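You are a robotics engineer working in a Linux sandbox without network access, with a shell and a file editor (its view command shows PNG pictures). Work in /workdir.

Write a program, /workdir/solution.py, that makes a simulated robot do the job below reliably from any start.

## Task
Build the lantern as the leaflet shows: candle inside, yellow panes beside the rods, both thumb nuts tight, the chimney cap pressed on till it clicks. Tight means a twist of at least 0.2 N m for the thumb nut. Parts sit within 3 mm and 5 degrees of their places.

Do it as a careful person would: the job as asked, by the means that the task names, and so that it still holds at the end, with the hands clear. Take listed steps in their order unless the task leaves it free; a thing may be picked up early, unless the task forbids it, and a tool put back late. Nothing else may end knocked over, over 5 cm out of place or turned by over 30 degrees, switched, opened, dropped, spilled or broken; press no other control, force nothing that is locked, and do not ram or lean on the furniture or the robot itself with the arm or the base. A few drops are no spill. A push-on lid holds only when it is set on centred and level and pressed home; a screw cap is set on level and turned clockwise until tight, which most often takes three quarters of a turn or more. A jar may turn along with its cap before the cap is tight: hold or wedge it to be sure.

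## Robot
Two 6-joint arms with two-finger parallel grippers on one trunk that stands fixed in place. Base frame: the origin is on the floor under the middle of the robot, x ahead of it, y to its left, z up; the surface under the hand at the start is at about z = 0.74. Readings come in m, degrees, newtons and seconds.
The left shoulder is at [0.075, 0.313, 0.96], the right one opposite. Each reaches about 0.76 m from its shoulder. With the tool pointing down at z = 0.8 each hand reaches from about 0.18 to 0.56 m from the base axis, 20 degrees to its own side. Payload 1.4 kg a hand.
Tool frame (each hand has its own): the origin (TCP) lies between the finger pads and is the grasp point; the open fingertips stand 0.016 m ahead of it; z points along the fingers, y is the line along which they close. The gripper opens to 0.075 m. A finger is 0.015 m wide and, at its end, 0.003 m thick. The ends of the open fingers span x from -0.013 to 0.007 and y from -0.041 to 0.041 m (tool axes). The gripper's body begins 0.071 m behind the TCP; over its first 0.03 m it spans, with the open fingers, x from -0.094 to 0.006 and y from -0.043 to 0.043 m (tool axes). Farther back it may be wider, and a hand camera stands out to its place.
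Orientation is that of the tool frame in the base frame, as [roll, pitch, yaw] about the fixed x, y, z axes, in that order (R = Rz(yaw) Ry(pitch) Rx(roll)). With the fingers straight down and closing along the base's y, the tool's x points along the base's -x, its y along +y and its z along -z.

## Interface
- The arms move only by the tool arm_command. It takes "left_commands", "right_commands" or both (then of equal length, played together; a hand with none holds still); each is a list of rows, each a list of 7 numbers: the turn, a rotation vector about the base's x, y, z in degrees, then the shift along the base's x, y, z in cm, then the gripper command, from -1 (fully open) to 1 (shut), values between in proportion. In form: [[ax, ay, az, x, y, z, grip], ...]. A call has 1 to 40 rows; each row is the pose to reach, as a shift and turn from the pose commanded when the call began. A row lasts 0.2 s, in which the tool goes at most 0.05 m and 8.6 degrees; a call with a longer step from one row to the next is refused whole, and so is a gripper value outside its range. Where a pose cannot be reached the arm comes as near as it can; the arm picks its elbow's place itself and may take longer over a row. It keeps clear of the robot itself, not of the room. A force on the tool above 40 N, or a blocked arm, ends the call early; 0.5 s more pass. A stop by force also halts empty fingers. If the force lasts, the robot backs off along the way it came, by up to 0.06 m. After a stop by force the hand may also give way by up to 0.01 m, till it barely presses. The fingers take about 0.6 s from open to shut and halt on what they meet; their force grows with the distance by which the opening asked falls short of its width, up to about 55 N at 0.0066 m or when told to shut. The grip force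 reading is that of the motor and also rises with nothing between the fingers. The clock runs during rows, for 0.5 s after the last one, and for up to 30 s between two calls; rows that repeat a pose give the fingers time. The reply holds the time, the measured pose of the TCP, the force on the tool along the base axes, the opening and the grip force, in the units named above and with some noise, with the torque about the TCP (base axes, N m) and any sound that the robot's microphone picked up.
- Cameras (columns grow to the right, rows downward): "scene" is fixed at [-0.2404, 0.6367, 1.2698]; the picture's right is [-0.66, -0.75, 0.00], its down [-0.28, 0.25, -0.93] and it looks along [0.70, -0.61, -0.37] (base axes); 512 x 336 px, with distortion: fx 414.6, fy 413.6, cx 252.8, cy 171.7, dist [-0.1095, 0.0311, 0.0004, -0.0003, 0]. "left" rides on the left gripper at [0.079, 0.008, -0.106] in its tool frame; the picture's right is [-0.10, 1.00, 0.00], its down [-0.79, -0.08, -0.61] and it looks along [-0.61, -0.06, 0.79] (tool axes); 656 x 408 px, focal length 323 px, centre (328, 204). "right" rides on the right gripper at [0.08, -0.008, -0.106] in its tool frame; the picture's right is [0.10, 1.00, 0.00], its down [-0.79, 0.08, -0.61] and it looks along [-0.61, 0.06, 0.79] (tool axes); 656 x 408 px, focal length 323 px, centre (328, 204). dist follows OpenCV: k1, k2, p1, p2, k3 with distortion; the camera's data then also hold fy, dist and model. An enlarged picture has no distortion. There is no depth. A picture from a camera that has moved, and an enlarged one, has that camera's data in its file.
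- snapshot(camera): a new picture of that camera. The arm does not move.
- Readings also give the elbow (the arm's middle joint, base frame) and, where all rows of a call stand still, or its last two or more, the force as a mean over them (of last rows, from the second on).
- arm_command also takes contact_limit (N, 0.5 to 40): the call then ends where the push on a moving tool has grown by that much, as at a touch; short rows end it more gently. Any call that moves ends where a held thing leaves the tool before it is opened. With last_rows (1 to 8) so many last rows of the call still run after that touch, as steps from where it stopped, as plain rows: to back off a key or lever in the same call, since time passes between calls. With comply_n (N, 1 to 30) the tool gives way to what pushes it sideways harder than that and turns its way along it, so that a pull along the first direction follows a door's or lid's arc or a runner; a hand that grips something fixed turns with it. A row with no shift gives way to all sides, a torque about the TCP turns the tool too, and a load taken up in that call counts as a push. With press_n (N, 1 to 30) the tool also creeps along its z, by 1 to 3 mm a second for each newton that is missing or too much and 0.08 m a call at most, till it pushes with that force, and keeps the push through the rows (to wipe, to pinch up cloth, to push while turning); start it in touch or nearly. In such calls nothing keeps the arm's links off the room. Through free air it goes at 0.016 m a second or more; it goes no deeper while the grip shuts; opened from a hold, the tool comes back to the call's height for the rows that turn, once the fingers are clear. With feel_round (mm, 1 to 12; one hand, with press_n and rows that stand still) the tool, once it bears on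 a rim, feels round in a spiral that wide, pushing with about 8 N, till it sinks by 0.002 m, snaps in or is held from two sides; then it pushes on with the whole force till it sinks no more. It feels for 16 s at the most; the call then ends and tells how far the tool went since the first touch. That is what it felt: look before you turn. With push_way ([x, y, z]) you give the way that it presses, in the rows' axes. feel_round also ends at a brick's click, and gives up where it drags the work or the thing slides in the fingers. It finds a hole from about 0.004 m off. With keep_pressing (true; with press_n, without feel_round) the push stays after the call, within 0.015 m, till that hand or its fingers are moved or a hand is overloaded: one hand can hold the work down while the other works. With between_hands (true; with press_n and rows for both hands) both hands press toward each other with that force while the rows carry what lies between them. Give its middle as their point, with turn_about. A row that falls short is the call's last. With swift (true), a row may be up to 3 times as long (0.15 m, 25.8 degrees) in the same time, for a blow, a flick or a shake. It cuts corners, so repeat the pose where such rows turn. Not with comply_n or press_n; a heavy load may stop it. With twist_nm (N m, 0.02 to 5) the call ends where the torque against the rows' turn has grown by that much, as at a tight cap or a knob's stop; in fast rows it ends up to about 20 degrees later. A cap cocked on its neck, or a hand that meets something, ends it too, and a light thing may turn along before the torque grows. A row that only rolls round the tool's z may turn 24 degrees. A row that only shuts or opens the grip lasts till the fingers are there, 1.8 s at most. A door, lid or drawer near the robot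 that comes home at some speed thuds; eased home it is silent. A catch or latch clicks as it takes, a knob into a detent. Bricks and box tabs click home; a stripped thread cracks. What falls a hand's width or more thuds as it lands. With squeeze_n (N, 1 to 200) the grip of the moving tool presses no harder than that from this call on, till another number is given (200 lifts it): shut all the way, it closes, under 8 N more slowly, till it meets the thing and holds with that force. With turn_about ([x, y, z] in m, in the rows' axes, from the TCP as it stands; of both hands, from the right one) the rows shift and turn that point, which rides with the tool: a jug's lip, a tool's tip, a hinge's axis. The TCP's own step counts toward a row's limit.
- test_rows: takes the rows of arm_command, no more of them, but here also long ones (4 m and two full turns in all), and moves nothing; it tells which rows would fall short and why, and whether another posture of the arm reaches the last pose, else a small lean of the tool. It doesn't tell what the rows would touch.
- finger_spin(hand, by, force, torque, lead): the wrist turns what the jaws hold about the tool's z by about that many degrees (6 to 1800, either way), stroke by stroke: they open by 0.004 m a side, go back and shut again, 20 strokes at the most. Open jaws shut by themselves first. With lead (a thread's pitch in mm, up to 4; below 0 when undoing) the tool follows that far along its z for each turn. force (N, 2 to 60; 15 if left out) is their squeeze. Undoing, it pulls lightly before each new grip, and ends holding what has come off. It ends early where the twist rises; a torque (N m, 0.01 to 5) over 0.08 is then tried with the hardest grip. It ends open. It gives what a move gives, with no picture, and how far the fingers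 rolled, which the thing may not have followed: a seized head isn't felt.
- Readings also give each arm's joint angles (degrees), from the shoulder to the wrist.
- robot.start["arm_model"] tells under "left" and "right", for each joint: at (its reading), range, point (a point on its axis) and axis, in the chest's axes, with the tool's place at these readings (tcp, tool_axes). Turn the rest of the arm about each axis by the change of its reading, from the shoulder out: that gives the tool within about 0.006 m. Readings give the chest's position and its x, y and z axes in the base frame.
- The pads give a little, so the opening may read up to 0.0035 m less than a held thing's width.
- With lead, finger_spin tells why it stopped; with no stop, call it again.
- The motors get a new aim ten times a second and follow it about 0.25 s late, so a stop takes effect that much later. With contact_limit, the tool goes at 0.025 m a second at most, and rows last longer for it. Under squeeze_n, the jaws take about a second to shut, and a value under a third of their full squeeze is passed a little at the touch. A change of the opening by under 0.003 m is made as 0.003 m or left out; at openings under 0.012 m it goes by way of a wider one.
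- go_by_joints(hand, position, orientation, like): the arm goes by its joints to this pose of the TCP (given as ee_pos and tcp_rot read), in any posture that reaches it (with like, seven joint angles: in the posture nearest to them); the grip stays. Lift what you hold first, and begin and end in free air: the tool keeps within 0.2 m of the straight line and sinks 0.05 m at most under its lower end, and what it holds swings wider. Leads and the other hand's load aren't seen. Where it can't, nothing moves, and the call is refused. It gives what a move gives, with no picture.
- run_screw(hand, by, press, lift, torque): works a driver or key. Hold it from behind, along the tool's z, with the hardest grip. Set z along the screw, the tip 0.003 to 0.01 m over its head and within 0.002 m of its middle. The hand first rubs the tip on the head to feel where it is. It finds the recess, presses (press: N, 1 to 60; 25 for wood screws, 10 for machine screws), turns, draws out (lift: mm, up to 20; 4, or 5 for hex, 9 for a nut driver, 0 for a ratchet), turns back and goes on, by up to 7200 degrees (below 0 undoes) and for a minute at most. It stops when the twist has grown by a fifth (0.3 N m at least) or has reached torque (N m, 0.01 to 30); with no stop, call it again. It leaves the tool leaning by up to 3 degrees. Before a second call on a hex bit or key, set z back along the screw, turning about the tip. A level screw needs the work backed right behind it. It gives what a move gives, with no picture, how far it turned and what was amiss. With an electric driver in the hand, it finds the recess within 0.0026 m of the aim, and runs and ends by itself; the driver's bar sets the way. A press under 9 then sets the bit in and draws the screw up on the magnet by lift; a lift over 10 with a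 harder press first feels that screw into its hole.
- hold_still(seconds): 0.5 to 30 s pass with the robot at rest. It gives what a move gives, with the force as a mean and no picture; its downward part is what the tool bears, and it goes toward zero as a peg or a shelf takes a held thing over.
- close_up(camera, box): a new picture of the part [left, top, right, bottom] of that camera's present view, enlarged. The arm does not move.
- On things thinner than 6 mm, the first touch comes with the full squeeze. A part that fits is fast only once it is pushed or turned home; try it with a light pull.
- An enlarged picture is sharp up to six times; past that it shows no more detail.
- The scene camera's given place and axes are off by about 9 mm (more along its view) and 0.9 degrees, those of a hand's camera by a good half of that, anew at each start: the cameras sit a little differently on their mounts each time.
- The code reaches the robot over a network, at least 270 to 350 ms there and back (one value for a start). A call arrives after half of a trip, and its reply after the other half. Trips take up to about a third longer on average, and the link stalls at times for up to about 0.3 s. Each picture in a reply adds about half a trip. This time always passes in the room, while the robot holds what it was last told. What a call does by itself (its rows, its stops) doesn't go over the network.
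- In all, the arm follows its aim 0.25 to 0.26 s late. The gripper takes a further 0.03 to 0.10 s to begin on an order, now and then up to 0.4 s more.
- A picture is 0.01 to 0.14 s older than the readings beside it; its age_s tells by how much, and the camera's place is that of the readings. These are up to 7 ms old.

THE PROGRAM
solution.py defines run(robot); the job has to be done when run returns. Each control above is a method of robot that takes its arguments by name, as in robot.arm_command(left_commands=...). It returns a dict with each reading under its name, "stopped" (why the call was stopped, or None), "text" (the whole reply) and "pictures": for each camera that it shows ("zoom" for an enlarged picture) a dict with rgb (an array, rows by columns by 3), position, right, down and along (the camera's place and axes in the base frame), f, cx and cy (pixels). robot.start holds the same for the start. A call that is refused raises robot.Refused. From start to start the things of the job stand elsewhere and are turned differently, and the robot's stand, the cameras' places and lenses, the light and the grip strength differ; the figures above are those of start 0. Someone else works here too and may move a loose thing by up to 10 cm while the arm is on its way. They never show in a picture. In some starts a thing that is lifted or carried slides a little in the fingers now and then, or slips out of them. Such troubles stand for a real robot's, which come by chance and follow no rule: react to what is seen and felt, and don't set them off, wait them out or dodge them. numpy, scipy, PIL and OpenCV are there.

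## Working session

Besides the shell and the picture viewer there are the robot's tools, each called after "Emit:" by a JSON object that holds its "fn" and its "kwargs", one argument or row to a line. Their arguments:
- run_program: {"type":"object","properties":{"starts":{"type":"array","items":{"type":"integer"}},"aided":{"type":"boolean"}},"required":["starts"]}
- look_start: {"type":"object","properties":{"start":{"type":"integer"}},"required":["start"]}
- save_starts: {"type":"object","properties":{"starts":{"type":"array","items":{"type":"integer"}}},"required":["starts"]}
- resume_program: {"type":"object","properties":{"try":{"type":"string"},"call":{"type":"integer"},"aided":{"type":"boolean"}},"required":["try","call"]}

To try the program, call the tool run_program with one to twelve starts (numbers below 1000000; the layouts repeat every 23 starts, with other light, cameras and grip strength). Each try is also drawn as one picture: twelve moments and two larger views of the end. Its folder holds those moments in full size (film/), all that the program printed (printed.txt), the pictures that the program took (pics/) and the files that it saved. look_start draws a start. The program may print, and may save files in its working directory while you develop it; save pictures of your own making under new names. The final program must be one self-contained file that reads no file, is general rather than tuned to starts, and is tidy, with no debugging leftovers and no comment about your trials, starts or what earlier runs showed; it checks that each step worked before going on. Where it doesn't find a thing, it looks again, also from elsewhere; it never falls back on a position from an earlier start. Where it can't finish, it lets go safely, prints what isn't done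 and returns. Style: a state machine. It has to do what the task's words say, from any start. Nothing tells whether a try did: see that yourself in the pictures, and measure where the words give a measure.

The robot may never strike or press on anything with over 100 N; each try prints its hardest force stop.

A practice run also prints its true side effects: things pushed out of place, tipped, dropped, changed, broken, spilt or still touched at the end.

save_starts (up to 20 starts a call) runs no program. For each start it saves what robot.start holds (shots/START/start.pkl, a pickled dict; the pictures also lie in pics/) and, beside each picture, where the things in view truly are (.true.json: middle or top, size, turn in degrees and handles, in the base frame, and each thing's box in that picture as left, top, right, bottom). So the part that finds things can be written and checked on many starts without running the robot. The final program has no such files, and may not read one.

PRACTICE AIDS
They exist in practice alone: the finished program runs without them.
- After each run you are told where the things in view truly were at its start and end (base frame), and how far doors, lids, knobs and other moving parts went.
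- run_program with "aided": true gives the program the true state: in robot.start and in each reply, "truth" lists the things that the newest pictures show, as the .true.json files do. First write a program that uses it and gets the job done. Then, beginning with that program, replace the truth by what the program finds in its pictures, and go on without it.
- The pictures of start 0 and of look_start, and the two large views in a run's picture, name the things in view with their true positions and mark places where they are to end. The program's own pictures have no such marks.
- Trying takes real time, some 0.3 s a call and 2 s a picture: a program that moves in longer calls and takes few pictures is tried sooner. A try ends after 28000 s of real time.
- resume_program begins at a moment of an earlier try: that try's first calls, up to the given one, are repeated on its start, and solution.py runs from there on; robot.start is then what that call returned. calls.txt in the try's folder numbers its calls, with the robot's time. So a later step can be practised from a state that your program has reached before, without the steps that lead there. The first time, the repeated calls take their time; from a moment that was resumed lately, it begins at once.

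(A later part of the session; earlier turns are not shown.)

```bash
cd /workdir; cat src/70_handling.py
```

```text
# ---------------------------------------------------------------- handling things

LIFT = 35 * MM
BODY_PLAY = 0.08  # room kept between the hand and the table, for each metre behind the grasp point
TILTS = (0, *(sign * tilt for tilt in (10, 20, 30, 45, 52, 60, 75, 90, 120, 135) for sign in (1, -1)))
BITE = 8 * MM  # about how far ahead of the grasp point the pads bear

# grip: the tool's pose in the thing's frame; end: the pose that the thing is taken to, if any.
Plan = namedtuple("Plan", "arm grip end")


def grips(kind, tilts, lowers=(0,)):
    """The ways to hold a thing, at its usual point or so much lower, best first: a cost, and the
    grips that its symmetry makes alike."""
    period, found = kind.spin or kind.sides, []
    sides = range(0, 360 if any(kind.hold[:2]) else period, kind.sides)
    for tilt, shallower, side, lower in itertools.product(tilts, range(0, 16 - kind.depth, 4)[:3], sides, lowers):
        R = tool_axes(side, tilt)
        G = pose((kind.hold - R[:, 2] * (kind.depth + shallower) - Z * lower) * MM, R)
        alike = [pose(R=turn(Z * spin)) @ G for spin in range(0, 360, period)]
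        found.append(((tilt / 25) ** 2 + shallower, alike))
    return sorted(found, key=lambda entry: entry[0])


def rim_grips():
    """The ways to take a pane by its rim, each with a cost for how far it has to tip to lie flat in the fingers."""
    places = [vec(i, 0, k) for i, k in itertools.product(np.linspace(-1, 1, 7), repeat=2) if 1 in (abs(i), abs(k))]
    for place, way, slant, side in itertools.product(places, range(0, 360, 15), range(-40, 41, 10), (0, 180)):
        R = turn(Y * way) @ turn(X * slant) @ turn(Z * side)
        if R[:, 2] @ unit(np.trunc(place)) < -0.45:
            yield (slant / 15) ** 2, pose(PANE.middle + place * (PANE.extent - 8 * MM) - R[:, 2] * BITE, R)


def wide_for(kind):
    """The opening with which the fingers go round a thing."""
    return min(Arm.OPEN, (kind.width + 22) * MM)


def narrow_for(kind):
    """The opening with which the fingers leave a thing."""
    return (kind.width + 12) * MM


def backed(T, kind):
    """The tool's pose T, drawn back till the fingers are clear of a thing."""
    top = kind.shape.corners[:, 2].max() - kind.hold[2] * MM
    return T @ pose(-Z * max(45 * MM, top + 28 * MM))


class Handler(Finder):
    """Takes hold of things, carries them and slides them over the table."""

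    def strain(self, arm, kind, T, opening, obstacles, lift=0.0):
        """How awkward it is to hold something with the tool at T and to lift it from there;
        infinite if the arm or the room does not allow it."""
        poses, room, gap, other = [T, backed(T, kind), rise(T, lift)], math.inf, 12 * MM, self.other(arm)
        for P in poses:
            room = min(room, arm.room(P))
            if room < 3:
                return math.inf
        if self.elbow_room(arm, arm.joints(T), other.joints(PARKED[other.hand])) < 0:
            return math.inf
        hand = hand_shape(opening, True)
        play = BODY_PLAY * np.maximum(-hand.corners[:, 2], 0)
        gap = min(gap, (apply(T, hand.corners)[:, 2] - play).min() - TABLE)
        for P in poses:
            gap = self.gap([(hand, np.eye(4))], P, obstacles, gap)
            if gap < 1.1 * MM:
                return math.inf
        return 16 / room + 10 * MM / gap + (arm.joints(T)[5] / 90) ** 2

    def plan(self, thing, targets, arms, tilts=TILTS, lift=LIFT, lowers=(0,)):
        """The best way to take a thing in one grip to the first target that allows it, or None.
        After setbacks the choice varies."""
        kind, here, best, least = thing.kind, self.obstacles(), None, math.inf
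        ways = list(itertools.product(grips(kind, tilts, lowers), arms))

        @lru_cache(maxsize=None)
        def taking(way):
            (_, alike), arm = ways[way]
            return [self.strain(arm, kind, thing.pose @ G, wide_for(kind), here, LIFT)
                    + self.chance.random() * min(self.setbacks, 2) for G in alike]

        for target in targets:
            there = [*self.obstacles(thing), Blocker(thing.shape, target, 0)]
            for way, ((cost, alike), arm) in enumerate(ways):
                if cost + 2 < least and cost + min(taking(way)) < least:
                    first = taking(way)
                    last = [self.strain(arm, kind, target @ G, narrow_for(kind), there, lift) for G in alike]
                    if cost + min(first) + min(last) < least:
                        grip, least = alike[np.argmin(first)], cost + min(first) + min(last)
                        best = Plan(arm, grip, target @ alike[np.argmin(last)] @ inverse(grip))
            if best:
                break
        return best

    def plan_rim(self, pane):
        """The best way to take a fallen pane by some free stretch of its rim, or None."""
        obstacles, best, least = self.obstacles(), None, math.inf
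        for (cost, G), arm in itertools.product(rim_grips(), (self.right, self.left)):
            cost += (arm is self.left) + self.chance.random() * min(self.setbacks, 2)
            if cost < least and (pane.pose @ G)[2, 2] < 0.1:
                cost += self.strain(arm, pane.kind, pane.pose @ G, wide_for(pane.kind), obstacles, 2 * LIFT)
                if cost < least:
                    best, least = Plan(arm, G, None), cost
        say("plan_rim", least, *((best.arm.hand, pane.pose @ best.grip, "slant", angle_between(best.grip[:3, 2], Y) - 90) if best else ()))  #DBG
        return best

    def sweeps(self, thing, way):
        """The things that one would brush by sliding a thing through these poses."""
        return [other for other in self.things if other not in self.group(thing) and any(
            gap_between(thing.shape, T, other.shape, other.pose, 15 * MM) < 15 * MM for T in way)]

    def plan_slide(self, thing, way, arms):
        """The best plans, one for each arm, to slide a thing through the poses; None if there are none."""
        kind, group, choices = thing.kind, self.group(thing), []
        stages = [(T, [*self.obstacles(*group), *(Blocker(part.shape, T @ inverse(thing.pose) @ part.pose, 0)
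                                                  for part in group)])
                  for T in (way[0], way[-1], way[len(way) // 2])]
        for arm in arms:
            choices.append([])
            for cost, alike in grips(kind, (0, 10, 20, 30, 40, 50)):
                G = min(alike, key=lambda G: length(origin(way[-1] @ G) - ROOTS[arm.hand]))
                for T, obstacles in stages:
                    if cost < math.inf:
                        cost += self.strain(arm, kind, T @ G, wide_for(kind), obstacles) / 2
                if cost < math.inf:
                    choices[-1].append((cost, Plan(arm, G, way[-1])))
        hand = hand_shape(wide_for(kind), True)
        for team in sorted(itertools.product(*choices), key=lambda team: sum(cost for cost, _ in team)):
            places = [(plan.grip, backed(plan.grip, kind)) for _, plan in team]
            if len(team) == 1 or all(gap_between(hand, A, hand, B, 0.04) > 0.035
                                     for A, B in itertools.product(*places)):
                return [plan for _, plan in team]
        return None

    def refresh(self, arm, thing, more_doubt=0):
        """Look at a thing, or at what it stands in, and put its pose right; tells if it is there."""
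        whole = self.whole(thing)
        things, shape = self.frame(whole)
        picture = self.look(arm, apply(whole.pose, shape.corners), 3)
        if whole is self.base:
            return self.anchor(arm, picture)
        picture.blockers = self.blockers(arm, things)
        tilt = 2 if whole.shape is ROOF or whole.parent else 0.5
        doubt = self.doubt(arm, whole.pose, vec(3, 3, tilt) * MM, vec(tilt, tilt, 2)) + more_doubt
        fit = locate(picture, shape, whole.pose, doubt, enough=0.8)
        note(f"refresh {whole.kind.name}", [picture], shape, fit, step_between(whole.pose, fit.pose))  #DBG
        if fit.share < 0.68 or fit.count < 30:
            return False
        whole.put(fit.pose, whole.parent)
        return True

    def take_hold(self, thing, plans):
        kind = thing.kind
        for arm, grip, _ in plans:
            arm.grip = arm.grip_for(wide_for(kind))
            self.travel(arm, backed(thing.pose @ grip, kind), exact=True, ask_way=arm is plans[0].arm)
            if not self.refresh(arm, thing):
                thing.lost = thing.shape is POST
                self.whole(thing).lost = True
                raise Trouble(f"the {kind.name} is not where it was")
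        for arm, grip, _ in plans:
            T, arm.busy_with, arm.heard = thing.pose @ grip, kind, ""
            above = between(backed(T, kind), T, 0.2)
            miss = arm.settle([*arm.line(above, 10 * MM), *arm.line(T, 10 * MM, above)], Arm.GENTLY)
            say("at grasp", step_between(T, arm.pose))  #DBG
            if miss > 6 * MM:
                self.whole(thing).lost = True
                raise Trouble(f"the fingers met something on their way to the {kind.name}")
            arm.shut(kind.squeeze)
            say("shut", arm.opening, step_between(T, arm.pose))  #DBG
        if not all(plan.arm.grips(kind) for plan in plans):
            thing.lost = self.whole(thing).lost = True
            raise Trouble(f"the fingers missed the {kind.name}")

    def let_go(self, kind, *arms):
        """Take the strain off what the fingers hold, open them and draw back."""
        with suppress(Trouble):
            send({arm: [arm.aim(arm.q)] * 2 for arm in arms})
        for arm in arms:
            arm.goal, arm.held = arm.q, None
            arm.set_fingers(narrow_for(kind))
        for arm in arms:
            arm.busy_with = None
            arm.move(backed(arm.aimed, kind), 8 * MM)

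    def pick_up(self, thing, plan, lift=LIFT):
        arm, holder = plan.arm, thing.parent
        self.take_hold(thing, [plan])
        thing.put(arm.pose @ centred(thing.shape, inverse(arm.pose) @ thing.pose, inverse(plan.grip)), arm)
        arm.held = thing
        if holder is self.other(arm):
            self.let_go(thing.kind, holder)
        arm.move(rise(arm.aimed, lift), 7 * MM)
        if not arm.grips(thing.kind):
            raise Trouble(f"the {thing.kind.name} slipped out of the fingers")

    def rake(self, thing):
        """Draw a lying post sideways toward an arm with its open fingers, if there is room."""
        arm, across = self.nearest_arm(thing.centre), unit(np.cross(Z, thing.pose[:3, 2]))
        across *= math.copysign(1, across @ (ROOTS[arm.hand] - thing.centre))
        start = pose(level(thing.centre - 21 * MM * across) + Z * (TABLE + 21 * MM), tool_axes(heading(-across), 35))
        others = self.obstacles(thing)
        pull = max((turn(Z * slant) @ across * 70 * MM for slant in (0, 20, -20, 40, -40)), key=lambda pull: min(
            gap_between(POST, shifted(thing.pose, pull), other.shape, other.pose, 10 * MM) for other in others))
        end = shifted(start, pull)
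        if all(self.strain(arm, thing.kind, T, Arm.OPEN, others, LIFT) < math.inf for T in (start, end)):
            arm.grip = arm.grip_for(Arm.OPEN)
            self.travel(arm, rise(start, LIFT), exact=True)
            arm.settle(arm.line(start, 8 * MM), Arm.GENTLY)
            arm.move(end, 6 * MM)
            arm.move(shifted(end, 2 * LIFT * Z - 0.4 * pull), 10 * MM)

    def slide(self, thing, way, plans):
        """Slide a thing through the poses, pulling as hard as its friction turns out to need."""
        self.take_hold(thing, plans)
        arms, force = [plan.arm for plan in plans], thing.kind.weight / len(plans)
        grips_now = [inverse(thing.pose) @ arm.pose for arm in arms]
        for T in [*way[1:], *[way[-1]] * 4]:
            ends = [T @ grip for grip in grips_now]
            pulls = [level(origin(end) - origin(arm.pose)) for arm, end in zip(arms, ends)]
            if max(map(length, pulls)) < 5 * MM:
                continue
            low = Z * (0.5 * thing.kind.hold[2] * MM)
            send({arm: [arm.aim(arm.joints(between(arm.pose, end, share)), unit(pull) * force - Z, -low @ end[:3, :3])
                        for share in (0.25, 0.5, 0.75, 1, 1)] for arm, end, pull in zip(arms, ends, pulls)})
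            lag = np.mean([(origin(end) - origin(arm.pose)) @ unit(pull) for arm, end, pull in zip(arms, ends, pulls)])
            force = float(np.clip(force + 90 * lag, 0, 12))
            say("slide", T, force, *(step_between(end, arm.pose) for arm, end in zip(arms, ends)), [a.opening for a in arms])  #DBG
        miss = np.mean([origin(arm.pose) - origin(end) for arm, end in zip(arms, ends)], axis=0)
        if thing is self.base:
            self.calibration.place_base(shifted(way[-1], level(miss)), 4 * MM, 3)
        else:
            thing.put(shifted(way[-1], level(miss)))
        self.let_go(thing.kind, *arms)
        if not self.refresh(arms[0], thing):
            thing.lost = True
            raise Trouble(f"the {thing.kind.name} did not come along")


def centred(shape, found, planned):
    """Where a thing comes to lie in the tool's frame as the fingers shut on it."""
    point, R = apply(inverse(planned), BITE * Z), planned[:3, :3]
    if shape is PANE:
        R = swing(R[:, 1], Y * R[1, 1]) @ R
    return pose(apply(found, point) * (1, 0, 1) - R @ point, R)


def sliding(arm):
    """The covariance that a held thing's pose gets from sliding a little between the fingers."""
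    rates = frame_rates(arm.pose, arm.held.pose)
    return rates @ spread(vec(2, 0, 2) * MM, vec(0, 2, 0)) @ rates.T
```

```bash
cd /workdir; cat src/75_fitting.py
```

```text
# ---------------------------------------------------------------- fitting parts

TIGHT = 0.32  # N m as read: the twist that is asked for, and the wrist's own friction
MEETING = vec(0.44, 0, 0.98)
SPARE_SPOTS = [(0.3, -0.27), (0.3, -0.34), (0.24, -0.22), (0.3, -0.41), (0.43, 0.01), (0.3, 0.34), (0.3, 0.27)]

# Where the parts go on the base (x, y and z in millimetres, and yaw), how high above its place
# a part first meets the lantern, and the tilts of the tool with which it may be put there.
Fitting = namedtuple("Fitting", "places entry tilts hands")
FITTINGS = {
    "candle": Fitting([(0, 0, 24, 0)], 10 * MM, TILTS[:7], "left or right"),
    "post": Fitting([(50 * i, 50 * j, 6, 0) for i, j in QUARTERS], 18 * MM, TILTS[:13], "left"),
    "red pane": Fitting([(0, 50 * j, 24, 0) for j in SIDES], 106 * MM, range(-30, 31, 5), "left"),
    "yellow pane": Fitting([(50 * i, 0, 24, 90) for i in SIDES], 106 * MM, range(-30, 31, 5), "left"),
    "roof": Fitting([(0, 0, 130.3, 0)], 15.7 * MM, TILTS[:9], "right"),
    "nut": Fitting([(80.1 * i, 0, 134, 0) for i in SIDES], 12 * MM, (0,), "left or right"),
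    "cap": Fitting([(0, 0, 184, 0)], 9.5 * MM, TILTS[:3], "left or right")}


def places_of(name):
    return [flat_pose(x * MM, y * MM, z * MM, yaw) for x, y, z, yaw in FITTINGS[name].places]


class Fitter(Handler):
    """Puts parts into their places, while the other hand's camera watches."""

    def spare_places(self, thing):
        """Free places on the table for a part: upright ones, those from which a squat part falls
        upright, those in which it lies on its side, and those in which it lies upside down."""
        others, stances = self.obstacles(thing), [(0, 0), (0, 90)]
        if thing.shape in FASTENERS:
            stances = [(0, 0), *((way, 28) for way in (0, 180, 90, -90)), (0, 90), (0, 180)]
        if thing.shape is POST and cdist([thing.pose[:2, 3]], SPARE_SPOTS).min() > 20 * MM:
            stances.reverse()
        spots = SPARE_SPOTS[::-1] if thing.shape is POST else SPARE_SPOTS
        for (way, lean), (x, y) in itertools.product(stances, spots):
            R = turn(Z * (way + math.copysign(90, y))) @ turn(Y * lean)
            low = (thing.shape.corners @ R.T)[:, 2].min()
            T = pose((x, y, TABLE - low), R)
            if min(gap_between(thing.shape, T, o.shape, o.pose, 0.04) for o in others) > 0.039:
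                yield T

    def set_aside(self, thing):
        """Set a part down where it is out of the way and easy to take."""
        if thing.shape in FASTENERS and upside_down(thing.pose):
            return self.turn_over(thing)
        lowers = range(0, 97, 24) if thing.shape is POST else (0,)
        plan = thing.shape is not PANE and self.plan(thing, self.spare_places(thing), self.arms, lowers=lowers)
        if not plan:
            thing.lost = thing.parent is None
            if thing.lost and thing.shape is POST and lean_of(thing.pose) > 80:
                self.rake(thing)
            raise Trouble(f"no way to take the {thing.kind.name}")
        self.pick_up(thing, plan)
        self.put_down(plan.arm, plan.end)

    def turn_over(self, thing):
        """Hold a squat part that lies upside down out to the other hand, which sets it down upright."""
        kind, giver = thing.kind, self.nearest_arm(thing.centre)
        taker, side = self.other(giver), 1 if giver is self.right else -1
        meetings = [pose((0.42, 0.05 * side, z), turn(Z * 102 * side) @ turn(Y * 90)) for z in (1, 1.08)]
        plan = self.plan(thing, meetings, [giver], (150, 160, -150, -160), 0, (4,))
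        if not plan:
            thing.lost = True
            raise Trouble(f"no way to turn the {kind.name} over")
        self.pick_up(thing, plan)
        self.travel(giver, plan.end @ plan.grip, exact=True)
        crosswise = [G for G in grips(kind, (0,))[0][1] if abs(G[:3, 1] @ plan.grip[:3, 1]) < 0.1]
        grip = max(crosswise, key=lambda G: taker.room(backed(thing.pose @ G, kind)))
        self.pick_up(thing, Plan(taker, grip, None))
        self.park(giver)
        self.put_away(taker)

    def offers(self, taker, pane, target):
        """The usual grips on a pane, as plans; with a target, only those that can bring it there."""
        kind, fitting = pane.kind, FITTINGS[pane.kind.name]
        for cost, alike in grips(kind, fitting.tilts):
            end = None
            if target is not None:
                there = [*self.obstacles(pane), Blocker(PANE, target, 0)]
                costs = [self.strain(taker, kind, target @ G, narrow_for(kind), there, fitting.entry + LIFT / 2) for G in alike]
                cost, end = cost + min(costs), target @ alike[np.argmin(costs)]
            if cost < math.inf:
                yield from ((cost, Plan(taker, G, None if end is None else end @ inverse(G))) for G in alike)

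    def meeting(self, giver, offers):
        """Where to hold a pane out, its pose in that hand (either end up), and the offer to take there."""
        pane, taker, choices = giver.held, self.other(giver), []
        for pitch, yaw, face in itertools.product((0, -25, -50), range(0, 360, 15), (90, -90)):
            R = turn(-Y * pitch) @ turn(Z * yaw) @ turn(X * face)
            T = pose(MEETING - R @ PANE.middle, R) @ inverse(pane.local)
            if giver.room(T) > 5:
                for local, (cost, plan) in itertools.product((pane.local, pane.local @ end_for_end(PANE)), offers):
                    room = min(giver.room(T), taker.room(backed(T @ local @ plan.grip, pane.kind)))
                    if room > 5:
                        choices.append((cost + 60 / room, T, local, plan))
        for _, T, local, plan in sorted(choices, key=lambda choice: choice[0]):
            P, obstacles = T @ local @ plan.grip, [*self.obstacles(pane), Blocker(giver.shape, T, 15 * MM)]
            if (self.elbow_room(taker, taker.joints(P), giver.joints(T)) > 0.01
                    and self.strain(taker, pane.kind, P, wide_for(pane.kind), obstacles) < math.inf):
                return T, local, plan
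        raise Trouble(f"no way to pass the {pane.kind.name} to the {taker.hand} hand")

    def pass_over(self, giver, target=None):
        """Hold a pane out to the other hand, which looks at it and takes it by one end; gives its plan."""
        pane, taker = giver.held, self.other(giver)
        T, pane.local, plan = self.meeting(giver, list(self.offers(taker, pane, target)))
        say("meeting", T, T @ pane.local @ plan.grip, giver.joints(T).round().tolist(), taker.joints(T @ pane.local @ plan.grip).round().tolist())  #DBG
        self.park(taker)
        self.travel(giver, T, exact=True)
        points = apply(pane.pose, PANE.corners)
        self.travel(taker, self.vantage(taker, [pane], points, 0.26, 45, beside=[T]), ask_way=False)
        if not self.refresh(taker, pane, 9 * sliding(giver)):
            raise Trouble(f"the {pane.kind.name} is not seen in the fingers")
        self.pick_up(pane, plan, 0)
        self.park(giver)
        return plan

    def put_away(self, arm):
        """Set the held part down on a spare place, in whatever grip it is."""
        thing = arm.held
        if thing.shape is PANE and thing.slot is not None:
            return self.put_back(arm)
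        for T, spin in itertools.product(self.spare_places(thing), range(0, 360, 30)):
            T = turned(T, turn(Z * spin), apply(T, thing.shape.middle))
            if self.strain(arm, thing.kind, T @ inverse(thing.local), arm.opening, self.obstacles(thing)) < 9:
                return self.put_down(arm, T)
        raise Trouble(f"no room to put the {thing.kind.name} down")

    def put_back(self, arm):
        """Stand the held part in its slot in the rack again."""
        thing = arm.held
        tool = max((self.rack.pose @ thing.slot @ flat_pose(0, 0, 0, yaw) @ inverse(thing.local)
                    for yaw in (0, 180)), key=arm.room)
        self.travel(arm, rise(tool, LIFT), exact=True)
        arm.move(tool, 4 * MM)
        thing.parent, thing.local = self.rack, thing.slot
        self.let_go(thing.kind, arm)

    def put_down(self, arm, T):
        thing = arm.held
        tool = T @ inverse(thing.local)
        self.travel(arm, rise(tool, 18 * MM), exact=True)
        arm.move(rise(tool, -4 * MM), 4 * MM)
        T = shifted(T, level(origin(thing.pose) - origin(T)))
        thing.put(T if lean_of(T) > 45 else flat_pose(*T[:2, 3], TABLE, yaw_of(T)))
        thing.lost = thing.shape in FASTENERS and lean_of(T) > 45
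        self.let_go(thing.kind, arm)

    def shove(self, thing, way, arms):
        """Slide a thing along a way, or along its first half; or else clear that way first."""
        in_the_way = self.sweeps(thing, way)
        if in_the_way:
            if in_the_way[0].kind.name not in FITTINGS:
                raise Trouble(f"the {in_the_way[0].kind.name} is in the way")
            return self.set_aside(in_the_way[0])
        for part in (way, way[:len(way) // 2 + 1]):
            plans = self.plan_slide(thing, part, arms)
            if plans:
                return self.slide(thing, part, plans)
        raise Trouble(f"no way to take hold of the {thing.kind.name}")

    def holding(self, arm, place, height):
        """The tool's pose that has the held part so high over its place."""
        return rise(self.base.pose @ place, height) @ inverse(arm.held.local)

    def offset(self, thing, place):
        """Where a part is from its place."""
        return origin(thing.pose) - origin(self.base.pose @ place)

    def engaged(self, thing, place):
        """Whether a part has gone into its place, if not yet all the way."""
        offset, entry = self.offset(thing, place), FITTINGS[thing.kind.name].entry
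        return length(level(offset)) < 4 * MM and offset[2] < entry - 3.5 * MM and lean_of(thing.pose) < 4

    def watching(self, arm, place, T):
        """A pose from which the other hand sees the held part from the side, the tool being at T."""
        thing, watcher = arm.held, self.other(arm)
        points = apply(T @ thing.local, thing.shape.skin)
        points = points[points[:, 2] < points[:, 2].min() + 30 * MM]
        if thing.shape is ROOF:
            points = np.vstack([points, points - Z * 0.1])
        handy = heading(self.base.centre - ROOTS[watcher.hand])
        azimuth = handy + np.clip(wrap(heading(T[:3, 1]) - handy, 180), -30, 30)
        return self.vantage(watcher, [thing], points, 0.27, 36, azimuth, beside=[T, self.holding(arm, place, 0)])

    def stand_by(self, arm, place):
        """Bring the held part over its place, and the other hand to where it sees it."""
        watcher, thing = self.other(arm), arm.held
        if self.engaged(thing, place):
            return self.travel(watcher, self.watching(arm, place, arm.pose), ask_way=False)
        T = self.holding(arm, place, FITTINGS[thing.kind.name].entry + 14 * MM)
        view = self.watching(arm, place, T)
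        self.travel(watcher, view)
        self.travel(arm, T)
        self.travel(watcher, view, ask_way=False)

    def observe(self, arm, thing, place, doubts):
        """Where both cameras show a part that is at or over its place; None if they don't."""
        viewers, pictures, shape = (self.other(arm), arm), [], thing.shape
        points = np.vstack([apply(thing.pose, shape.corners), apply(self.base.pose, BASE.corners)])
        for viewer in viewers:
            pictures.append(self.look(viewer, points, 2.5))
            self.anchor(viewer, pictures[-1], thing)
        if min(picture.slack for picture in pictures) > 1 * MM:
            self.base.lost = True
            raise Trouble("the base is not where it was")
        for viewer, picture in zip(viewers, pictures):
            picture.blockers = self.blockers(viewer, [thing])
        T, height, fits = thing.pose, self.offset(thing, place)[2], []
        if shape is PANE and self.engaged(thing, place) and height < 15 * MM:
            T, doubts = rise(self.base.pose @ place, height), IN_GROOVES
        for doubt in doubts:
            starts = [locate(picture, shape, T, doubt, 0.8).pose for picture in pictures]
            fits.append(fit_edges(pictures, shape, T, doubt, starts, (6, 4, 3)))
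            if fits[-1].share > 0.8:
                break
        fit = max(fits, key=lambda fit: fit.share)
        if shape is POST:
            fit = fit_edges(pictures, shape, lengthwise(pictures, shape, fit.pose), doubts[0], reaches=(3, 3))
        note(f"observe {thing.kind.name}", pictures, shape, fit, step_between(T, fit.pose), against_truth(self, thing, fit.pose), Quiet((T, doubts)))  #DBG
        if fit.share < 0.62:
            return None
        return wick_up(pictures, fit.pose) if shape is CANDLE and not arm.held else fit.pose

    def measure(self, arm, place):
        """Find how the held part truly lies in the fingers, between which it may have slid."""
        thing = arm.held
        T = self.observe(arm, thing, place, [spread(1.5 * MM, 1) + sliding(arm) * much for much in (1, 16)])
        if T is None:
            raise Trouble(f"the {thing.kind.name} is not seen in the fingers")
        thing.put(T, arm)

    def lift_clear(self, arm, place):
        """If the held part touches its place, raise it off."""
        offset = self.offset(arm.held, place)
        short = FITTINGS[arm.held.kind.name].entry + 7.5 * MM - offset[2]
        if short > 5 * MM and length(level(offset)) < 20 * MM:
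            arm.move(rise(arm.pose, short), 5 * MM)

    def poise(self, arm, place):
        """Bring the held part to rest exactly over its place; tells if nothing hindered that."""
        height = FITTINGS[arm.held.kind.name].entry + 4.5 * MM
        self.lift_clear(arm, place)
        for _ in range(3):
            arm.settle(arm.line(self.holding(arm, place, height), 6 * MM), Arm.GENTLY)
            miss = length(level(self.offset(arm.held, place)))
            say("poised", self.offset(arm.held, place) * 1e3 - Z * height * 1e3)  #DBG
            if miss < 0.7 * MM:
                break
        return miss < 3 * MM

    def feel_in(self, arm, place):
        """If the held part rests on the rim of its place, slide it round lightly till it sinks in."""
        thing, entry = arm.held, FITTINGS[arm.held.kind.name].entry
        T, pressed = self.holding(arm, place, entry - 6 * MM), arm.aimed
        for radius in (5 * MM, 6.5 * MM, 8 * MM):
            if self.engaged(thing, place) or self.offset(thing, place)[2] < entry - 5 * MM:
                break
            arm.play([arm.joints(shifted(T, toward(way) * radius)) for way in range(0, 360, 30)])
            say("circled", self.offset(thing, place) * 1e3)  #DBG
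        if not near(arm.aimed, pressed, 1 * MM, 1):
            arm.move(pressed, 3 * MM)

    def seat(self, arm, place):
        """Lower the held part into its place till it is seen there, or felt to stop right there."""
        thing, entry = arm.held, FITTINGS[arm.held.kind.name].entry
        before, beyond = math.inf, 5 * MM
        for attempt in range(8):
            self.measure(arm, place)
            height = self.offset(thing, place)[2]
            if not self.engaged(thing, place):
                if self.poise(arm, place):
                    arm.move(self.holding(arm, place, entry - 10 * MM), 2.5 * MM)
                    if thing.shape is NUT or attempt > 1:
                        self.feel_in(arm, place)
            elif thing.shape in FASTENERS or height < 1.5 * MM or before - 0.6 * MM < height < 3 * MM:
                return
            else:
                arm.move(self.holding(arm, place, -beyond), 6 * MM)
                before, beyond = height, beyond + 4 * MM
                say("pushed", self.offset(thing, place) * 1e3, (arm.q - arm.goal).round(2).tolist())  #DBG
                if abs(self.offset(thing, place)[2]) < 1.2 * MM:
                    return
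            say("lowered", self.offset(thing, place) * 1e3, (arm.q - arm.goal).round(2).tolist())  #DBG
        raise Trouble(f"the {thing.kind.name} does not go home")

    def hand_over(self, arm):
        """Count the held part as sitting on the lantern, to be looked at anew once it is fast."""
        thing, arm.held = arm.held, None
        thing.put(thing.pose, self.base)
        thing.fast, thing.lost, self.base.lost = False, True, True

    def stroke(self, arm, place):
        """Joint angles, a degree apart, by which the hand can turn a nut clockwise."""
        nut, G = rise(self.base.pose @ place, 1.5 * MM), grips(KINDS["nut"], (0,))[0][1][0]
        joints = [arm.joints(nut @ flat_pose(0, 0, 0, -yaw) @ G) for yaw in range(720)]
        runs = [list(run) for possible, run in itertools.groupby(joints, lambda q: joint_room(q) > 4) if possible]
        runs = sorted((run for run in runs if len(run) >= 45), key=len, reverse=True)
        if not runs:
            raise Trouble(f"the {arm.hand} arm has no room to turn the nut")
        run = min(runs, key=lambda run: min(abs(q[5] - arm.q[5]) for q in run) // 5)
        return run[max(0, len(run) - 169) // 2:][:169]

    def regrasp(self, arm, stroke, squeeze):
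        """Open the fingers, go back to the start of a stroke and shut them on the nut again."""
        here = np.argmin([abs(q[5] - arm.q[5]) for q in stroke])
        arm.goal = arm.q
        arm.set_fingers(wide_for(KINDS["nut"]))
        arm.settle(stroke[:here + 1:21][::-1], Arm.GENTLY, swift=True)
        arm.shut(squeeze)
        if not arm.grips(KINDS["nut"]):
            raise Trouble("the fingers missed the nut")

    def screw_down(self, arm, nut, place):
        """Run the nut down in quick strokes and make its last turn in short steps, till the
        wrist has felt it tight in two fresh grips."""
        stroke, felt_tight = self.stroke(arm, place), 0
        free_turns = min(self.offset(nut, place)[2], THREAD) / PITCH - 0.6
        for _ in range(int(free_turns * 360 / len(stroke))):
            self.regrasp(arm, stroke, nut.kind.squeeze)
            arm.twist(stroke[::14], swift=True)
            say("stroke", arm.moment[2], arm.opening)  #DBG
        for _ in range(1400 // len(stroke)):
            self.regrasp(arm, stroke, 200)
            step = 3 if felt_tight else 7
            for k in range(step, len(stroke), 3 * step):
                torque = arm.twist(stroke[k:k + 3 * step:step])
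                if "nutlog" in CONFIG: self.look(arm)  #DBG
                say("step", k, torque, arm.opening, arm.pose, (arm.q - arm.goal).round(2).tolist(), [(t["centre"], t["yaw"]) for t in truth("nut") + truth("lantern base") if "nutlog" in CONFIG and length(np.subtract(t["centre"], origin(arm.pose))) < 0.13])  #DBG
                if torque > TIGHT:
                    break
            felt_tight = felt_tight + 1 if torque > TIGHT else 0
            if felt_tight == 2:
                return
        raise Trouble("the nut does not get tight")

    def press_home(self, arm, cap):
        """Set the fingertips on the cap's shoulder and press harder and harder till it snaps on."""
        headings = heading(-arm.pose[:3, 0]) + np.arange(-90, 91, 10)
        T = max((pose(origin(cap.pose) + Z * 38 * MM, tool_axes(yaw)) for yaw in headings), key=arm.room)
        self.let_go(cap.kind, arm)
        arm.busy_with, arm.grip = cap.kind, arm.grip_for(26 * MM)
        arm.settle(arm.line(T, 8 * MM), Arm.GENTLY, squeeze_n=200)
        with suppress(Trouble):
            for force in range(3, 42, 3):
                sunk = T[2, 3] - arm.pose[2, 3]
                if arm.clicked or sunk > 20 * MM:
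                    break
                arm.play([arm.joints(rise(T, -sunk))] * 3, -Z * force)
                say("press", force, (origin(arm.pose) - origin(T)) * 1e3, arm.heard, DEV["robot"].last[arm.hand + "_force"], arm.opening * 1e3)  #DBG
        if not arm.clicked:
            raise Trouble("the cap does not click")

    def settled(self, thing, T, place):
        """Take a part that is seen at T as fitted, if that is its place; tells if it is."""
        thing.put(T)
        thing.fitted = thing.fast and self.engaged(thing, place) and length(self.offset(thing, place)) < 3.2 * MM
        if thing.fitted:
            x, y, _ = apply(inverse(self.base.pose), origin(T))
            exact = flat_pose(x, y, place[2, 3], yaw_of(T) - yaw_of(self.base.pose))
            thing.parent, thing.local = self.base, exact if thing.shape is ROOF else place
        return thing.fitted

    def release(self, arm, place):
        """Let go of a part that is home, and see that it stays there."""
        thing, home = arm.held, self.base.pose @ place
        thing.put(home)
        self.let_go(thing.kind, arm)
        T = self.observe(arm, thing, place, [spread(1.5 * MM, 1), spread(8 * MM, 5)])
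        thing.lost = T is None
        if T is None or not self.settled(thing, T, place):
            raise Trouble(f"the {thing.kind.name} did not stay in its place")

    def open_places(self, name):
        taken = [origin(thing.local) for thing in self.named(name) if thing.fitted]
        return [T for T in places_of(name) if all(length(origin(T) - spot) > 20 * MM for spot in taken)]

    def loose(self, name):
        return [thing for thing in self.named(name) if not thing.fitted]
```

```bash
cd /workdir; cat src/65_finding.py
```

```text
# ---------------------------------------------------------------- finding things

REGION = vec(0.14, -0.62), vec(0.72, 0.6)
# Places from which a hand looks round: x, y, heading and tilt.
LOOKOUTS = {"left": [(0.28, 0.24, -8, 27), (0.29, 0.16, -20, 14), (0.29, 0.36, 5, 18), (0.24, 0.2, -30, 0)],
            "right": [(0.28, -0.17, 5, 26), (0.3, -0.16, 5, 13), (0.3, -0.34, 0, 18), (0.24, -0.2, 30, 0)]}
# How a pane may stand where grooves hide and guide its sides: about home, or at any height.
IN_GROOVES = [spread(vec(0.7, 0.5, z) * MM, vec(0.2, 0.5, 0.2)) for z in (2, 8)]


def attitudes(kind, step):
    """The ways in which a part may lie."""
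    spins = np.arange(0, kind.spin or 1, step)
    found = [turn(Z * spin) for spin in spins]
    for lean in kind.leans[1:]:
        headings = np.arange(0, 1 if lean == 180 else 360, step if lean > 45 else 2 * step)
        found += [turn(Z * way) @ turn(Y * lean) for way in headings]
    return found


def spots_of(kind, picture, within):
    """Spots in the patches of a part's colour that a picture shows within a mask."""
    height, least = TABLE + min(kind.shape.extent[2], 0.03), min(0.2 * kind.shape.radius ** 2, 3e-4)
    mask = (picture.colours[kind.colours[0]] & within).astype(np.uint8)
    mask = cv2.morphologyEx(mask, cv2.MORPH_OPEN, np.ones((3, 3), np.uint8))
    labels = cv2.connectedComponents(mask)[1]
    v, u = np.nonzero(labels)
    spots, labels = picture.at_height(np.column_stack([u, v]), height), labels[v, u]
    areas = picture.local(spots)[:, 2] ** 3 / (picture.eye[2] - height) / picture.f ** 2
    inside = ((spots[:, :2] > REGION[0]) & (spots[:, :2] < REGION[1])).all(1)
    found = []
    for label in np.nonzero(np.bincount(labels, areas * inside) > least)[0]:
        patch, area = spots[inside & (labels == label)], areas[inside & (labels == label)]
        cells = ((patch - patch.min(0)) // 0.065).astype(int) @ (1, 100, 0)
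        found += [patch[cells == cell].mean(0) for cell in np.unique(cells)
                  if area[cells == cell].sum() > least]
    return found


class Finder(Workplace):
    """Finds things in the pictures of the hand cameras and keeps the calibration up to date."""

    def see_fingers(self, arm):
        """Learn how the camera sits on the hand, against another background if need be."""
        given, shape = self.calibration.given_mounts[arm.hand], hand_shape(arm.opening)
        guesses = [pose(vec(x, 0, z) * MM) for x, z in itertools.product((-8, 0, 8), range(-14, 15, 7))]
        for number in range(len(LOOKOUTS[arm.hand])):
            picture = Picture(self.robot.snapshot(camera=arm.hand)["pictures"][arm.hand], given, 0.05 * MM)
            starts = best_first(search(picture, shape, guesses, 40, 4, keep_height=False))[:6]
            fit = max((fit_edges([picture], shape, np.eye(4), spread(5 * MM, 0.35), [start], (20, 12, 6, 3))
                       for _, start in starts), key=lambda fit: fit.share)
            note("fingers", [picture], shape, fit)  #DBG
            if fit.share > 0.8:
                return self.calibration.see_fingers(arm.hand, inverse(given) @ fit.pose, fit.info)
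            self.look_round(arm, number)
        raise Trouble(f"the {arm.hand} fingers are not seen well")

    def look_round(self, arm, number):
        """Go to a lookout and take a picture."""
        x, y, yaw, tilt = LOOKOUTS[arm.hand][number]
        self.travel(arm, pose((x, y, 1.0 + 0.002 * tilt), tool_axes(yaw, tilt)))
        picture = self.look(arm)
        picture.blockers = self.blockers(arm, ())
        return picture

    def floor(self, spot):
        """The height of what lies under a spot."""
        for name, top in (("base", 24), ("board", 10), ("rack", 10)):
            for thing in self.named(name):
                if not thing.lost and (np.abs(apply(inverse(thing.pose), spot)[:2]) < thing.shape.extent[:2]).all():
                    return TABLE + top * MM
        return TABLE

    @staticmethod
    def lies_on(fixture, thing):
        """Whether a thing is wholly off the table and over a fixture."""
        over = np.abs(apply(inverse(fixture.pose), thing.centre)[:2]) < fixture.shape.extent[:2]
        return over.all() and apply(thing.pose, thing.shape.corners)[:, 2].min() > TABLE + 6 * MM

    def resting(self, picture, shape, R, spot):
        """The pose of a part that is turned by R, rests on what is under it and is seen at a spot."""
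        corners = (shape.corners - shape.middle) @ R.T
        foot = corners[corners[:, 2] < corners[:, 2].min() + 0.3 * MM].mean(0)
        pixel = picture.pixels(spot)
        spot = picture.at_height(pixel, TABLE + 5 * MM - foot[2])
        spot = picture.at_height(pixel, self.floor(spot + foot) - foot[2])
        return pose(spot - R @ shape.middle, R)

    def doubt(self, arm, T, shift, angle):
        """The covariance of a thing's seen pose, with so much doubt of its own."""
        return self.calibration.doubt(arm.hand, arm.q, T) + spread(shift, angle)

    def find_large(self, arm, picture, kind, shape):
        """The best fit of one of the large, upright things in a picture."""
        guesses, within = [], picture.unclaimed()
        for spot in spots_of(kind, picture, within):
            place = vec(*spot[:2], self.floor(spot))
            guesses += [pose(place, R) for R in attitudes(kind, 10)]
        found = best_first(search(picture, shape, guesses, 54, 3))[:30]
        found = best_first([(score * picture.coloured(shape, T, kind.colours, within), T)
                            for score, T in found])
        best = None
        for _, T in found[:4]:
            tilt = 4 if shape is ROOF else 1
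            doubt = self.doubt(arm, T, vec(12, 12, 3 * tilt) * MM, vec(tilt, tilt, 5))
            fit = locate(picture, shape, T, doubt, rounds=2)
            if picture.coloured(shape, fit.pose, kind.colours, within) > 0.55 and fit.count > 40:
                best = max(best or fit, fit, key=lambda f: f.share)
                if best.share > 0.88:
                    break
        note(f"large {kind.name}", [picture], shape, best)  #DBG
        return best

    def frame(self, thing, without=None):
        """A thing with what stands firmly on it: the things, and their joint shape."""
        things = [thing, *(other for other in self.group(thing)
                           if other not in (thing, without) and other.shape in (POST, ROOF))]
        shape = Shape(thing.shape.smooth)
        for other in things:
            shape.add(other.shape, np.eye(4) if other is thing else other.local)
        return things, shape

    def anchor(self, arm, picture, without=None):
        """Place a picture by the base that it shows, and learn from the difference."""
        things, shape = self.frame(self.base, without)
        picture.blockers, picture.slack = self.blockers(arm, things), 0.1 * MM
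        doubt = self.doubt(arm, self.base.pose, 0, 0)
        fit = locate(picture, shape, self.base.pose, doubt, rounds=5)
        good = fit.share > 0.73 and fit.count > 60
        note("anchor", [picture], shape, fit, step_between(self.base.pose, fit.pose), Quiet((self.base.pose, doubt)))  #DBG
        if good:
            seen = inverse(picture.place) @ fit.pose
            self.calibration.see_base(arm.hand, arm.q, seen, fit.info)
            picture.place = self.base.pose @ inverse(seen)
        picture.slack = 0.25 * MM if good else 1.5 * MM
        return good

    def lookouts(self, first):
        """Pictures from one lookout after the other, by the given arm first, if its hand is empty."""
        for arm in (first, self.other(first)):
            for number in range(0 if arm.held else len(LOOKOUTS[arm.hand])):
                yield arm, self.look_round(arm, number)

    def find_base(self):
        base, shape = self.base, self.frame(self.base)[1]
        seen = self.find_fixture(self.right, base.kind, shape, base)
        before = yaw_of(base.pose)
        self.calibration.place_base(flat_pose(*seen[:2, 3], TABLE, before + wrap(yaw_of(seen) - before, 180)), 15 * MM, 4)

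    def view_base(self, arm, swing_by, elevation):
        things, shape = self.frame(self.base)
        points = apply(self.base.pose, shape.corners)
        azimuth = heading(self.base.centre - ROOTS[arm.hand]) + swing_by
        self.travel(arm, self.vantage(arm, things, points, 0.3, elevation, azimuth))
        return self.anchor(arm, self.look(arm, points, 2))

    def find_fixture(self, first, kind, shape, stale=None):
        """The pose of a large thing; stale is that thing, if it was known to be somewhere else."""
        best, share = None, 0.66
        for arm, picture in self.lookouts(first):
            picture.blockers = self.blockers(arm, self.group(stale) if stale else ())
            fit = self.find_large(arm, picture, kind, shape)
            if fit and fit.share > share:
                spot = picture.at_height(picture.pixels(origin(fit.pose)), TABLE)
                best, share = fit.pose if shape is ROOF else flat_pose(*spot, yaw_of(fit.pose)), fit.share
            if share > 0.75:
                break
        if best is None:
            raise Trouble(f"the {kind.name} is nowhere to be seen")
        return best

    def seen_at(self, kind, T):
        """Where two views show a part that is thought to be near the pose T; None if they don't."""
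        shape, spot = kind.shape, apply(T, kind.shape.middle)
        arm = self.nearest_arm(spot)
        pictures = self.views(arm, spot, shape.radius + 15 * MM, [])
        doubt = self.doubt(arm, T, 0, 0) + (IN_GROOVES[0] if shape is PANE else spread(4 * MM, 2))
        starts = [locate(picture, shape, T, doubt, 0.8).pose for picture in pictures]
        fit = fit_edges(pictures, shape, T, doubt, starts, (6, 4, 3))
        coloured = max(picture.coloured(shape, fit.pose, kind.colours, picture.clear > 0) for picture in pictures)
        note(f"seen_at {kind.name}", pictures, shape, fit, step_between(T, fit.pose), coloured)  #DBG
        there = length(level(origin(fit.pose) - origin(T))) < 12 * MM
        return fit.pose if there and fit.share > 0.72 and fit.count > 25 and coloured > 0.2 else None

    def nearest_arm(self, spot):
        return min(self.arms, key=lambda arm: length(spot - ROOTS[arm.hand]) + bool(arm.held))

    def views(self, arm, spot, radius, tried, elevations=(54, 36)):
        """Pictures of a spot and so much round it, each from a side that has not been tried."""
        points = spot + radius * np.vstack([np.eye(3), -np.eye(3)]) * (0.4, 0.4, 0.1) + Z * 5 * MM
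        pictures = []
        for elevation in elevations:
            self.travel(arm, self.vantage(arm, (), points, max(0.24, 3 * radius), elevation, tried=tried))
            picture = self.look(arm, spot + 2.5 * (points - spot), 3.5)
            picture.blockers = self.blockers(arm, ())
            pictures.append(picture)
            tried.append(unit(spot - picture.eye))
        return pictures

    def candidates(self, picture, kinds):
        """Where small parts of these kinds may be, likeliest first."""
        found = []
        for kind in kinds:
            within = picture.clear > 0 if kind.shape is CANDLE else picture.unclaimed(RACK)
            for spot in spots_of(kind, picture, within):
                guesses = [self.resting(picture, kind.shape, R, spot) for R in attitudes(kind, 30)]
                reach = 0.8 * kind.shape.radius * picture.f / length(spot - picture.eye)
                for score, T in best_first(search(picture, kind.shape, guesses, reach, 1))[:3]:
                    score *= picture.coloured(kind.shape, T, kind.colours, within)
                    found.append((score, apply(T, kind.shape.middle)))
        spots = []
        for score, spot in best_first(found):
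            if score > 0.03 and all(length(spot - other) > 25 * MM for _, other in spots):
                spots.append((score, spot))
        say("candidates", [kind.name for kind in kinds], [(round(float(s), 2), (p * 1e3).round().tolist()) for s, p in spots[:5]]) if kinds and "robot" in DEV else 0  #DBG
        return [spot for _, spot in spots]

    def resting_fits(self, pictures, kind, spot):
        """Fits of a part near a spot, two for each of the leans at which it may rest."""
        shape, turns, found = kind.shape, attitudes(kind, 15), []
        for picture in pictures:
            guesses = [self.resting(picture, shape, R, spot) for R in turns]
            pixels_per_metre = picture.f / length(spot - picture.eye)
            scale = int(np.clip(shape.radius * pixels_per_metre / 20, 2, 4))
            found.append(search(picture, shape, guesses, 0.025 * pixels_per_metre, scale))
        ranked = best_first([(sum(score for score, _ in views), [T for _, T in views]) for views in zip(*found)])
        for lean in kind.leans:
            for _, starts in [entry for entry in ranked if abs(lean_of(entry[1][0]) - lean) < 1][:2]:
                doubt = spread(6 * MM, vec(1, 1, 8 if kind.spin else 0.1) * (10 if lean % 180 else 1))
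                yield fit_edges(pictures, shape, between(*starts, 0.5), doubt, starts, (12, 8, 5, 3))

    def readings(self, pictures, kinds, spot):
        """What two views may show near a spot: a score, a kind and a fit each. A part that is
        upside down is favoured, for it shows the edges of an upright one and more."""
        for kind in kinds:
            fits = pane_fits(pictures, kind.colours[0], spot) if kind.shape is PANE else self.resting_fits(pictures, kind, spot)
            for fit in (*fits, *(post_fits(pictures, spot) if kind.shape is POST else ())):
                coloured = max(picture.coloured(kind.shape, fit.pose, kind.colours, picture.clear > 0)
                               for picture in pictures)
                shown = min(1, fit.count / 250) if kind.shape in (POST, PANE) else 1
                shown *= length(apply(fit.pose, kind.shape.middle) - spot) < 0.1
                favour = 0.08 if upside_down(fit.pose) and fit.share > 0.76 else 0.03 * (lean_of(fit.pose) < 5)
                yield fit.share * shown * min(1, 2 * coloured) + favour, kind, fit

    def identify(self, pictures, kinds, spot):
        """The part that two views of a spot show: a score, its kind and its pose."""
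        tried = best_first(self.readings(pictures, kinds, spot))
        score, kind, fit = tried[0]
        middle = apply(fit.pose, kind.shape.middle)
        if score > 0.4 and length(middle - spot) > max(10 * MM, kind.shape.radius / 2):
            tried = best_first([*tried, *self.readings(pictures, kinds, middle)])
        score, kind, fit = tried[0]
        note(f"identify {kind.name}", pictures, kind.shape, fit, Quiet((spot,)), [(round(s, 2), k.name, round(lean_of(f.pose))) for s, k, f in tried[:5]])  #DBG
        return score, kind, fit.pose

    def examine(self, spot, kinds):
        """Look closely at a spot; gives the part that lies there, or None."""
        arm, tried = self.nearest_arm(spot), []
        radius = max(kind.shape.radius + (50 if kind.shape in (POST, PANE) else 15) * MM for kind in kinds)
        elevations = (70, 54, 36, 54) if any(kind.shape is PANE for kind in kinds) else (54, 36)
        for _ in range(2):
            pictures = self.views(arm, spot, radius, tried, elevations)
            score, kind, T = self.identify(pictures, kinds, spot)
            if score > 0.76:
                return Thing(kind, squared(kind, wick_up(pictures, T) if kind.shape is CANDLE else T))
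            if score < 0.6:
                break
            spot = apply(T, kind.shape.middle)
        return None

    def suspects(self, wanted, strays):
        """Spots where the wanted parts may lie, each with the kinds to expect there: first where
        lost parts were last, then what the lookouts show."""
        for thing in strays:
            if thing.shape is PANE and thing.slot is not None:
                slot = origin(self.rack.pose @ thing.slot)
                yield level(thing.centre + slot) / 2 + Z * (TABLE + 40 * MM), [thing.kind]
            elif thing.shape in (CANDLE, *FASTENERS) and length(level(thing.centre - self.base.centre)) > BASE.radius:
                yield level(thing.centre) + Z * (self.floor(thing.centre) + thing.shape.extent[2]), [thing.kind]
        named, from_rack = [], any(KINDS[name].shape in (POST, PANE) for name in wanted)
        for _, picture in self.lookouts(self.left if from_rack else self.right):
            for colour in ("brass", "white", "red"):
                kinds = [KINDS[name] for name in sorted(set(wanted)) if KINDS[name].colours[0] == colour]
                spots = [spot for spot in self.candidates(picture, kinds)
                         if sum(length(spot - old) < 20 * MM for old in named) < 2]
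                for spot in spots[:1 + sum(KINDS[name] in kinds for name in wanted)]:
                    named.append(spot)
                    yield spot, kinds

    def taken(self, spot, reach):
        """Whether a known thing has its middle within reach of a spot."""
        return any(length(spot - thing.centre) < reach for thing in self.things)

    def find_small(self, wanted, strays):
        """Look for parts, given as a list of names with one entry for each, till all are found."""
        wanted = list(wanted)
        for spot, kinds in self.suspects(wanted, strays):
            if self.taken(spot, 20 * MM) or not any(kind.name in wanted for kind in kinds):
                continue
            thing = self.examine(spot, kinds)
            if thing and thing.kind.name in wanted and not self.taken(thing.centre, 12 * MM):
                wanted.remove(thing.kind.name)
                self.things.append(thing)
                if self.lies_on(self.rack, thing):
                    thing.put(thing.pose, self.rack)
                    thing.slot = thing.local
                if thing.shape is PANE:
                    thing.slot = next((stray.slot for stray in strays if stray.kind is thing.kind), None)
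                say("found", thing.kind.name, thing.pose)  #DBG
            if not wanted:
                return
        raise Trouble(f"not to be seen: {', '.join(wanted)}")


def upside_down(T):
    return lean_of(T) > 120


def end_for_end(shape):
    """The motion that stands a shape on its head in its own place."""
    return pose(2 * shape.middle, turn(Y * 180))


def squared(kind, T):
    """The same pose of a round part, but with its y axis level."""
    axis = T[:3, 2]
    if kind.spin or abs(axis[2]) > 0.9999:
        return T
    across = unit(np.cross(Z, axis))
    return pose(origin(T), np.column_stack([np.cross(across, axis), across, axis]))


def wick_up(pictures, T):
    """Of a candle's two poses, end for end, the one in which the pictures show its wick."""
    def evidence(P):
        wick = apply(P, [(0, 0, z * MM) for z in np.linspace(60.5, 65, 6)])
        seen = []
        for picture in pictures:
            pixels = picture.pixels(wick)
            shown = picture.shows(pixels) & ~hidden(picture.eye, wick, [*picture.blockers, Blocker(CANDLE, P, 0)])
            if shown.sum() > 3:
                size = int(3 * MM * picture.f / length(wick[0] - picture.eye)) | 1
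                light = picture.tones[:, :, 0]
                around = cv2.morphologyEx(light, cv2.MORPH_CLOSE, np.ones((size, size)))
                thin = cv2.dilate(1 - (light + 0.01) / (around + 0.01), np.ones((size, size)))
                seen.append(np.median(sample(thin, pixels[shown][None])))
        return np.mean(seen) if seen else 0.46
    flipped = T @ end_for_end(CANDLE)
    say("wick", evidence(T), evidence(flipped), T)  #DBG
    return max(T, flipped, key=evidence)
```

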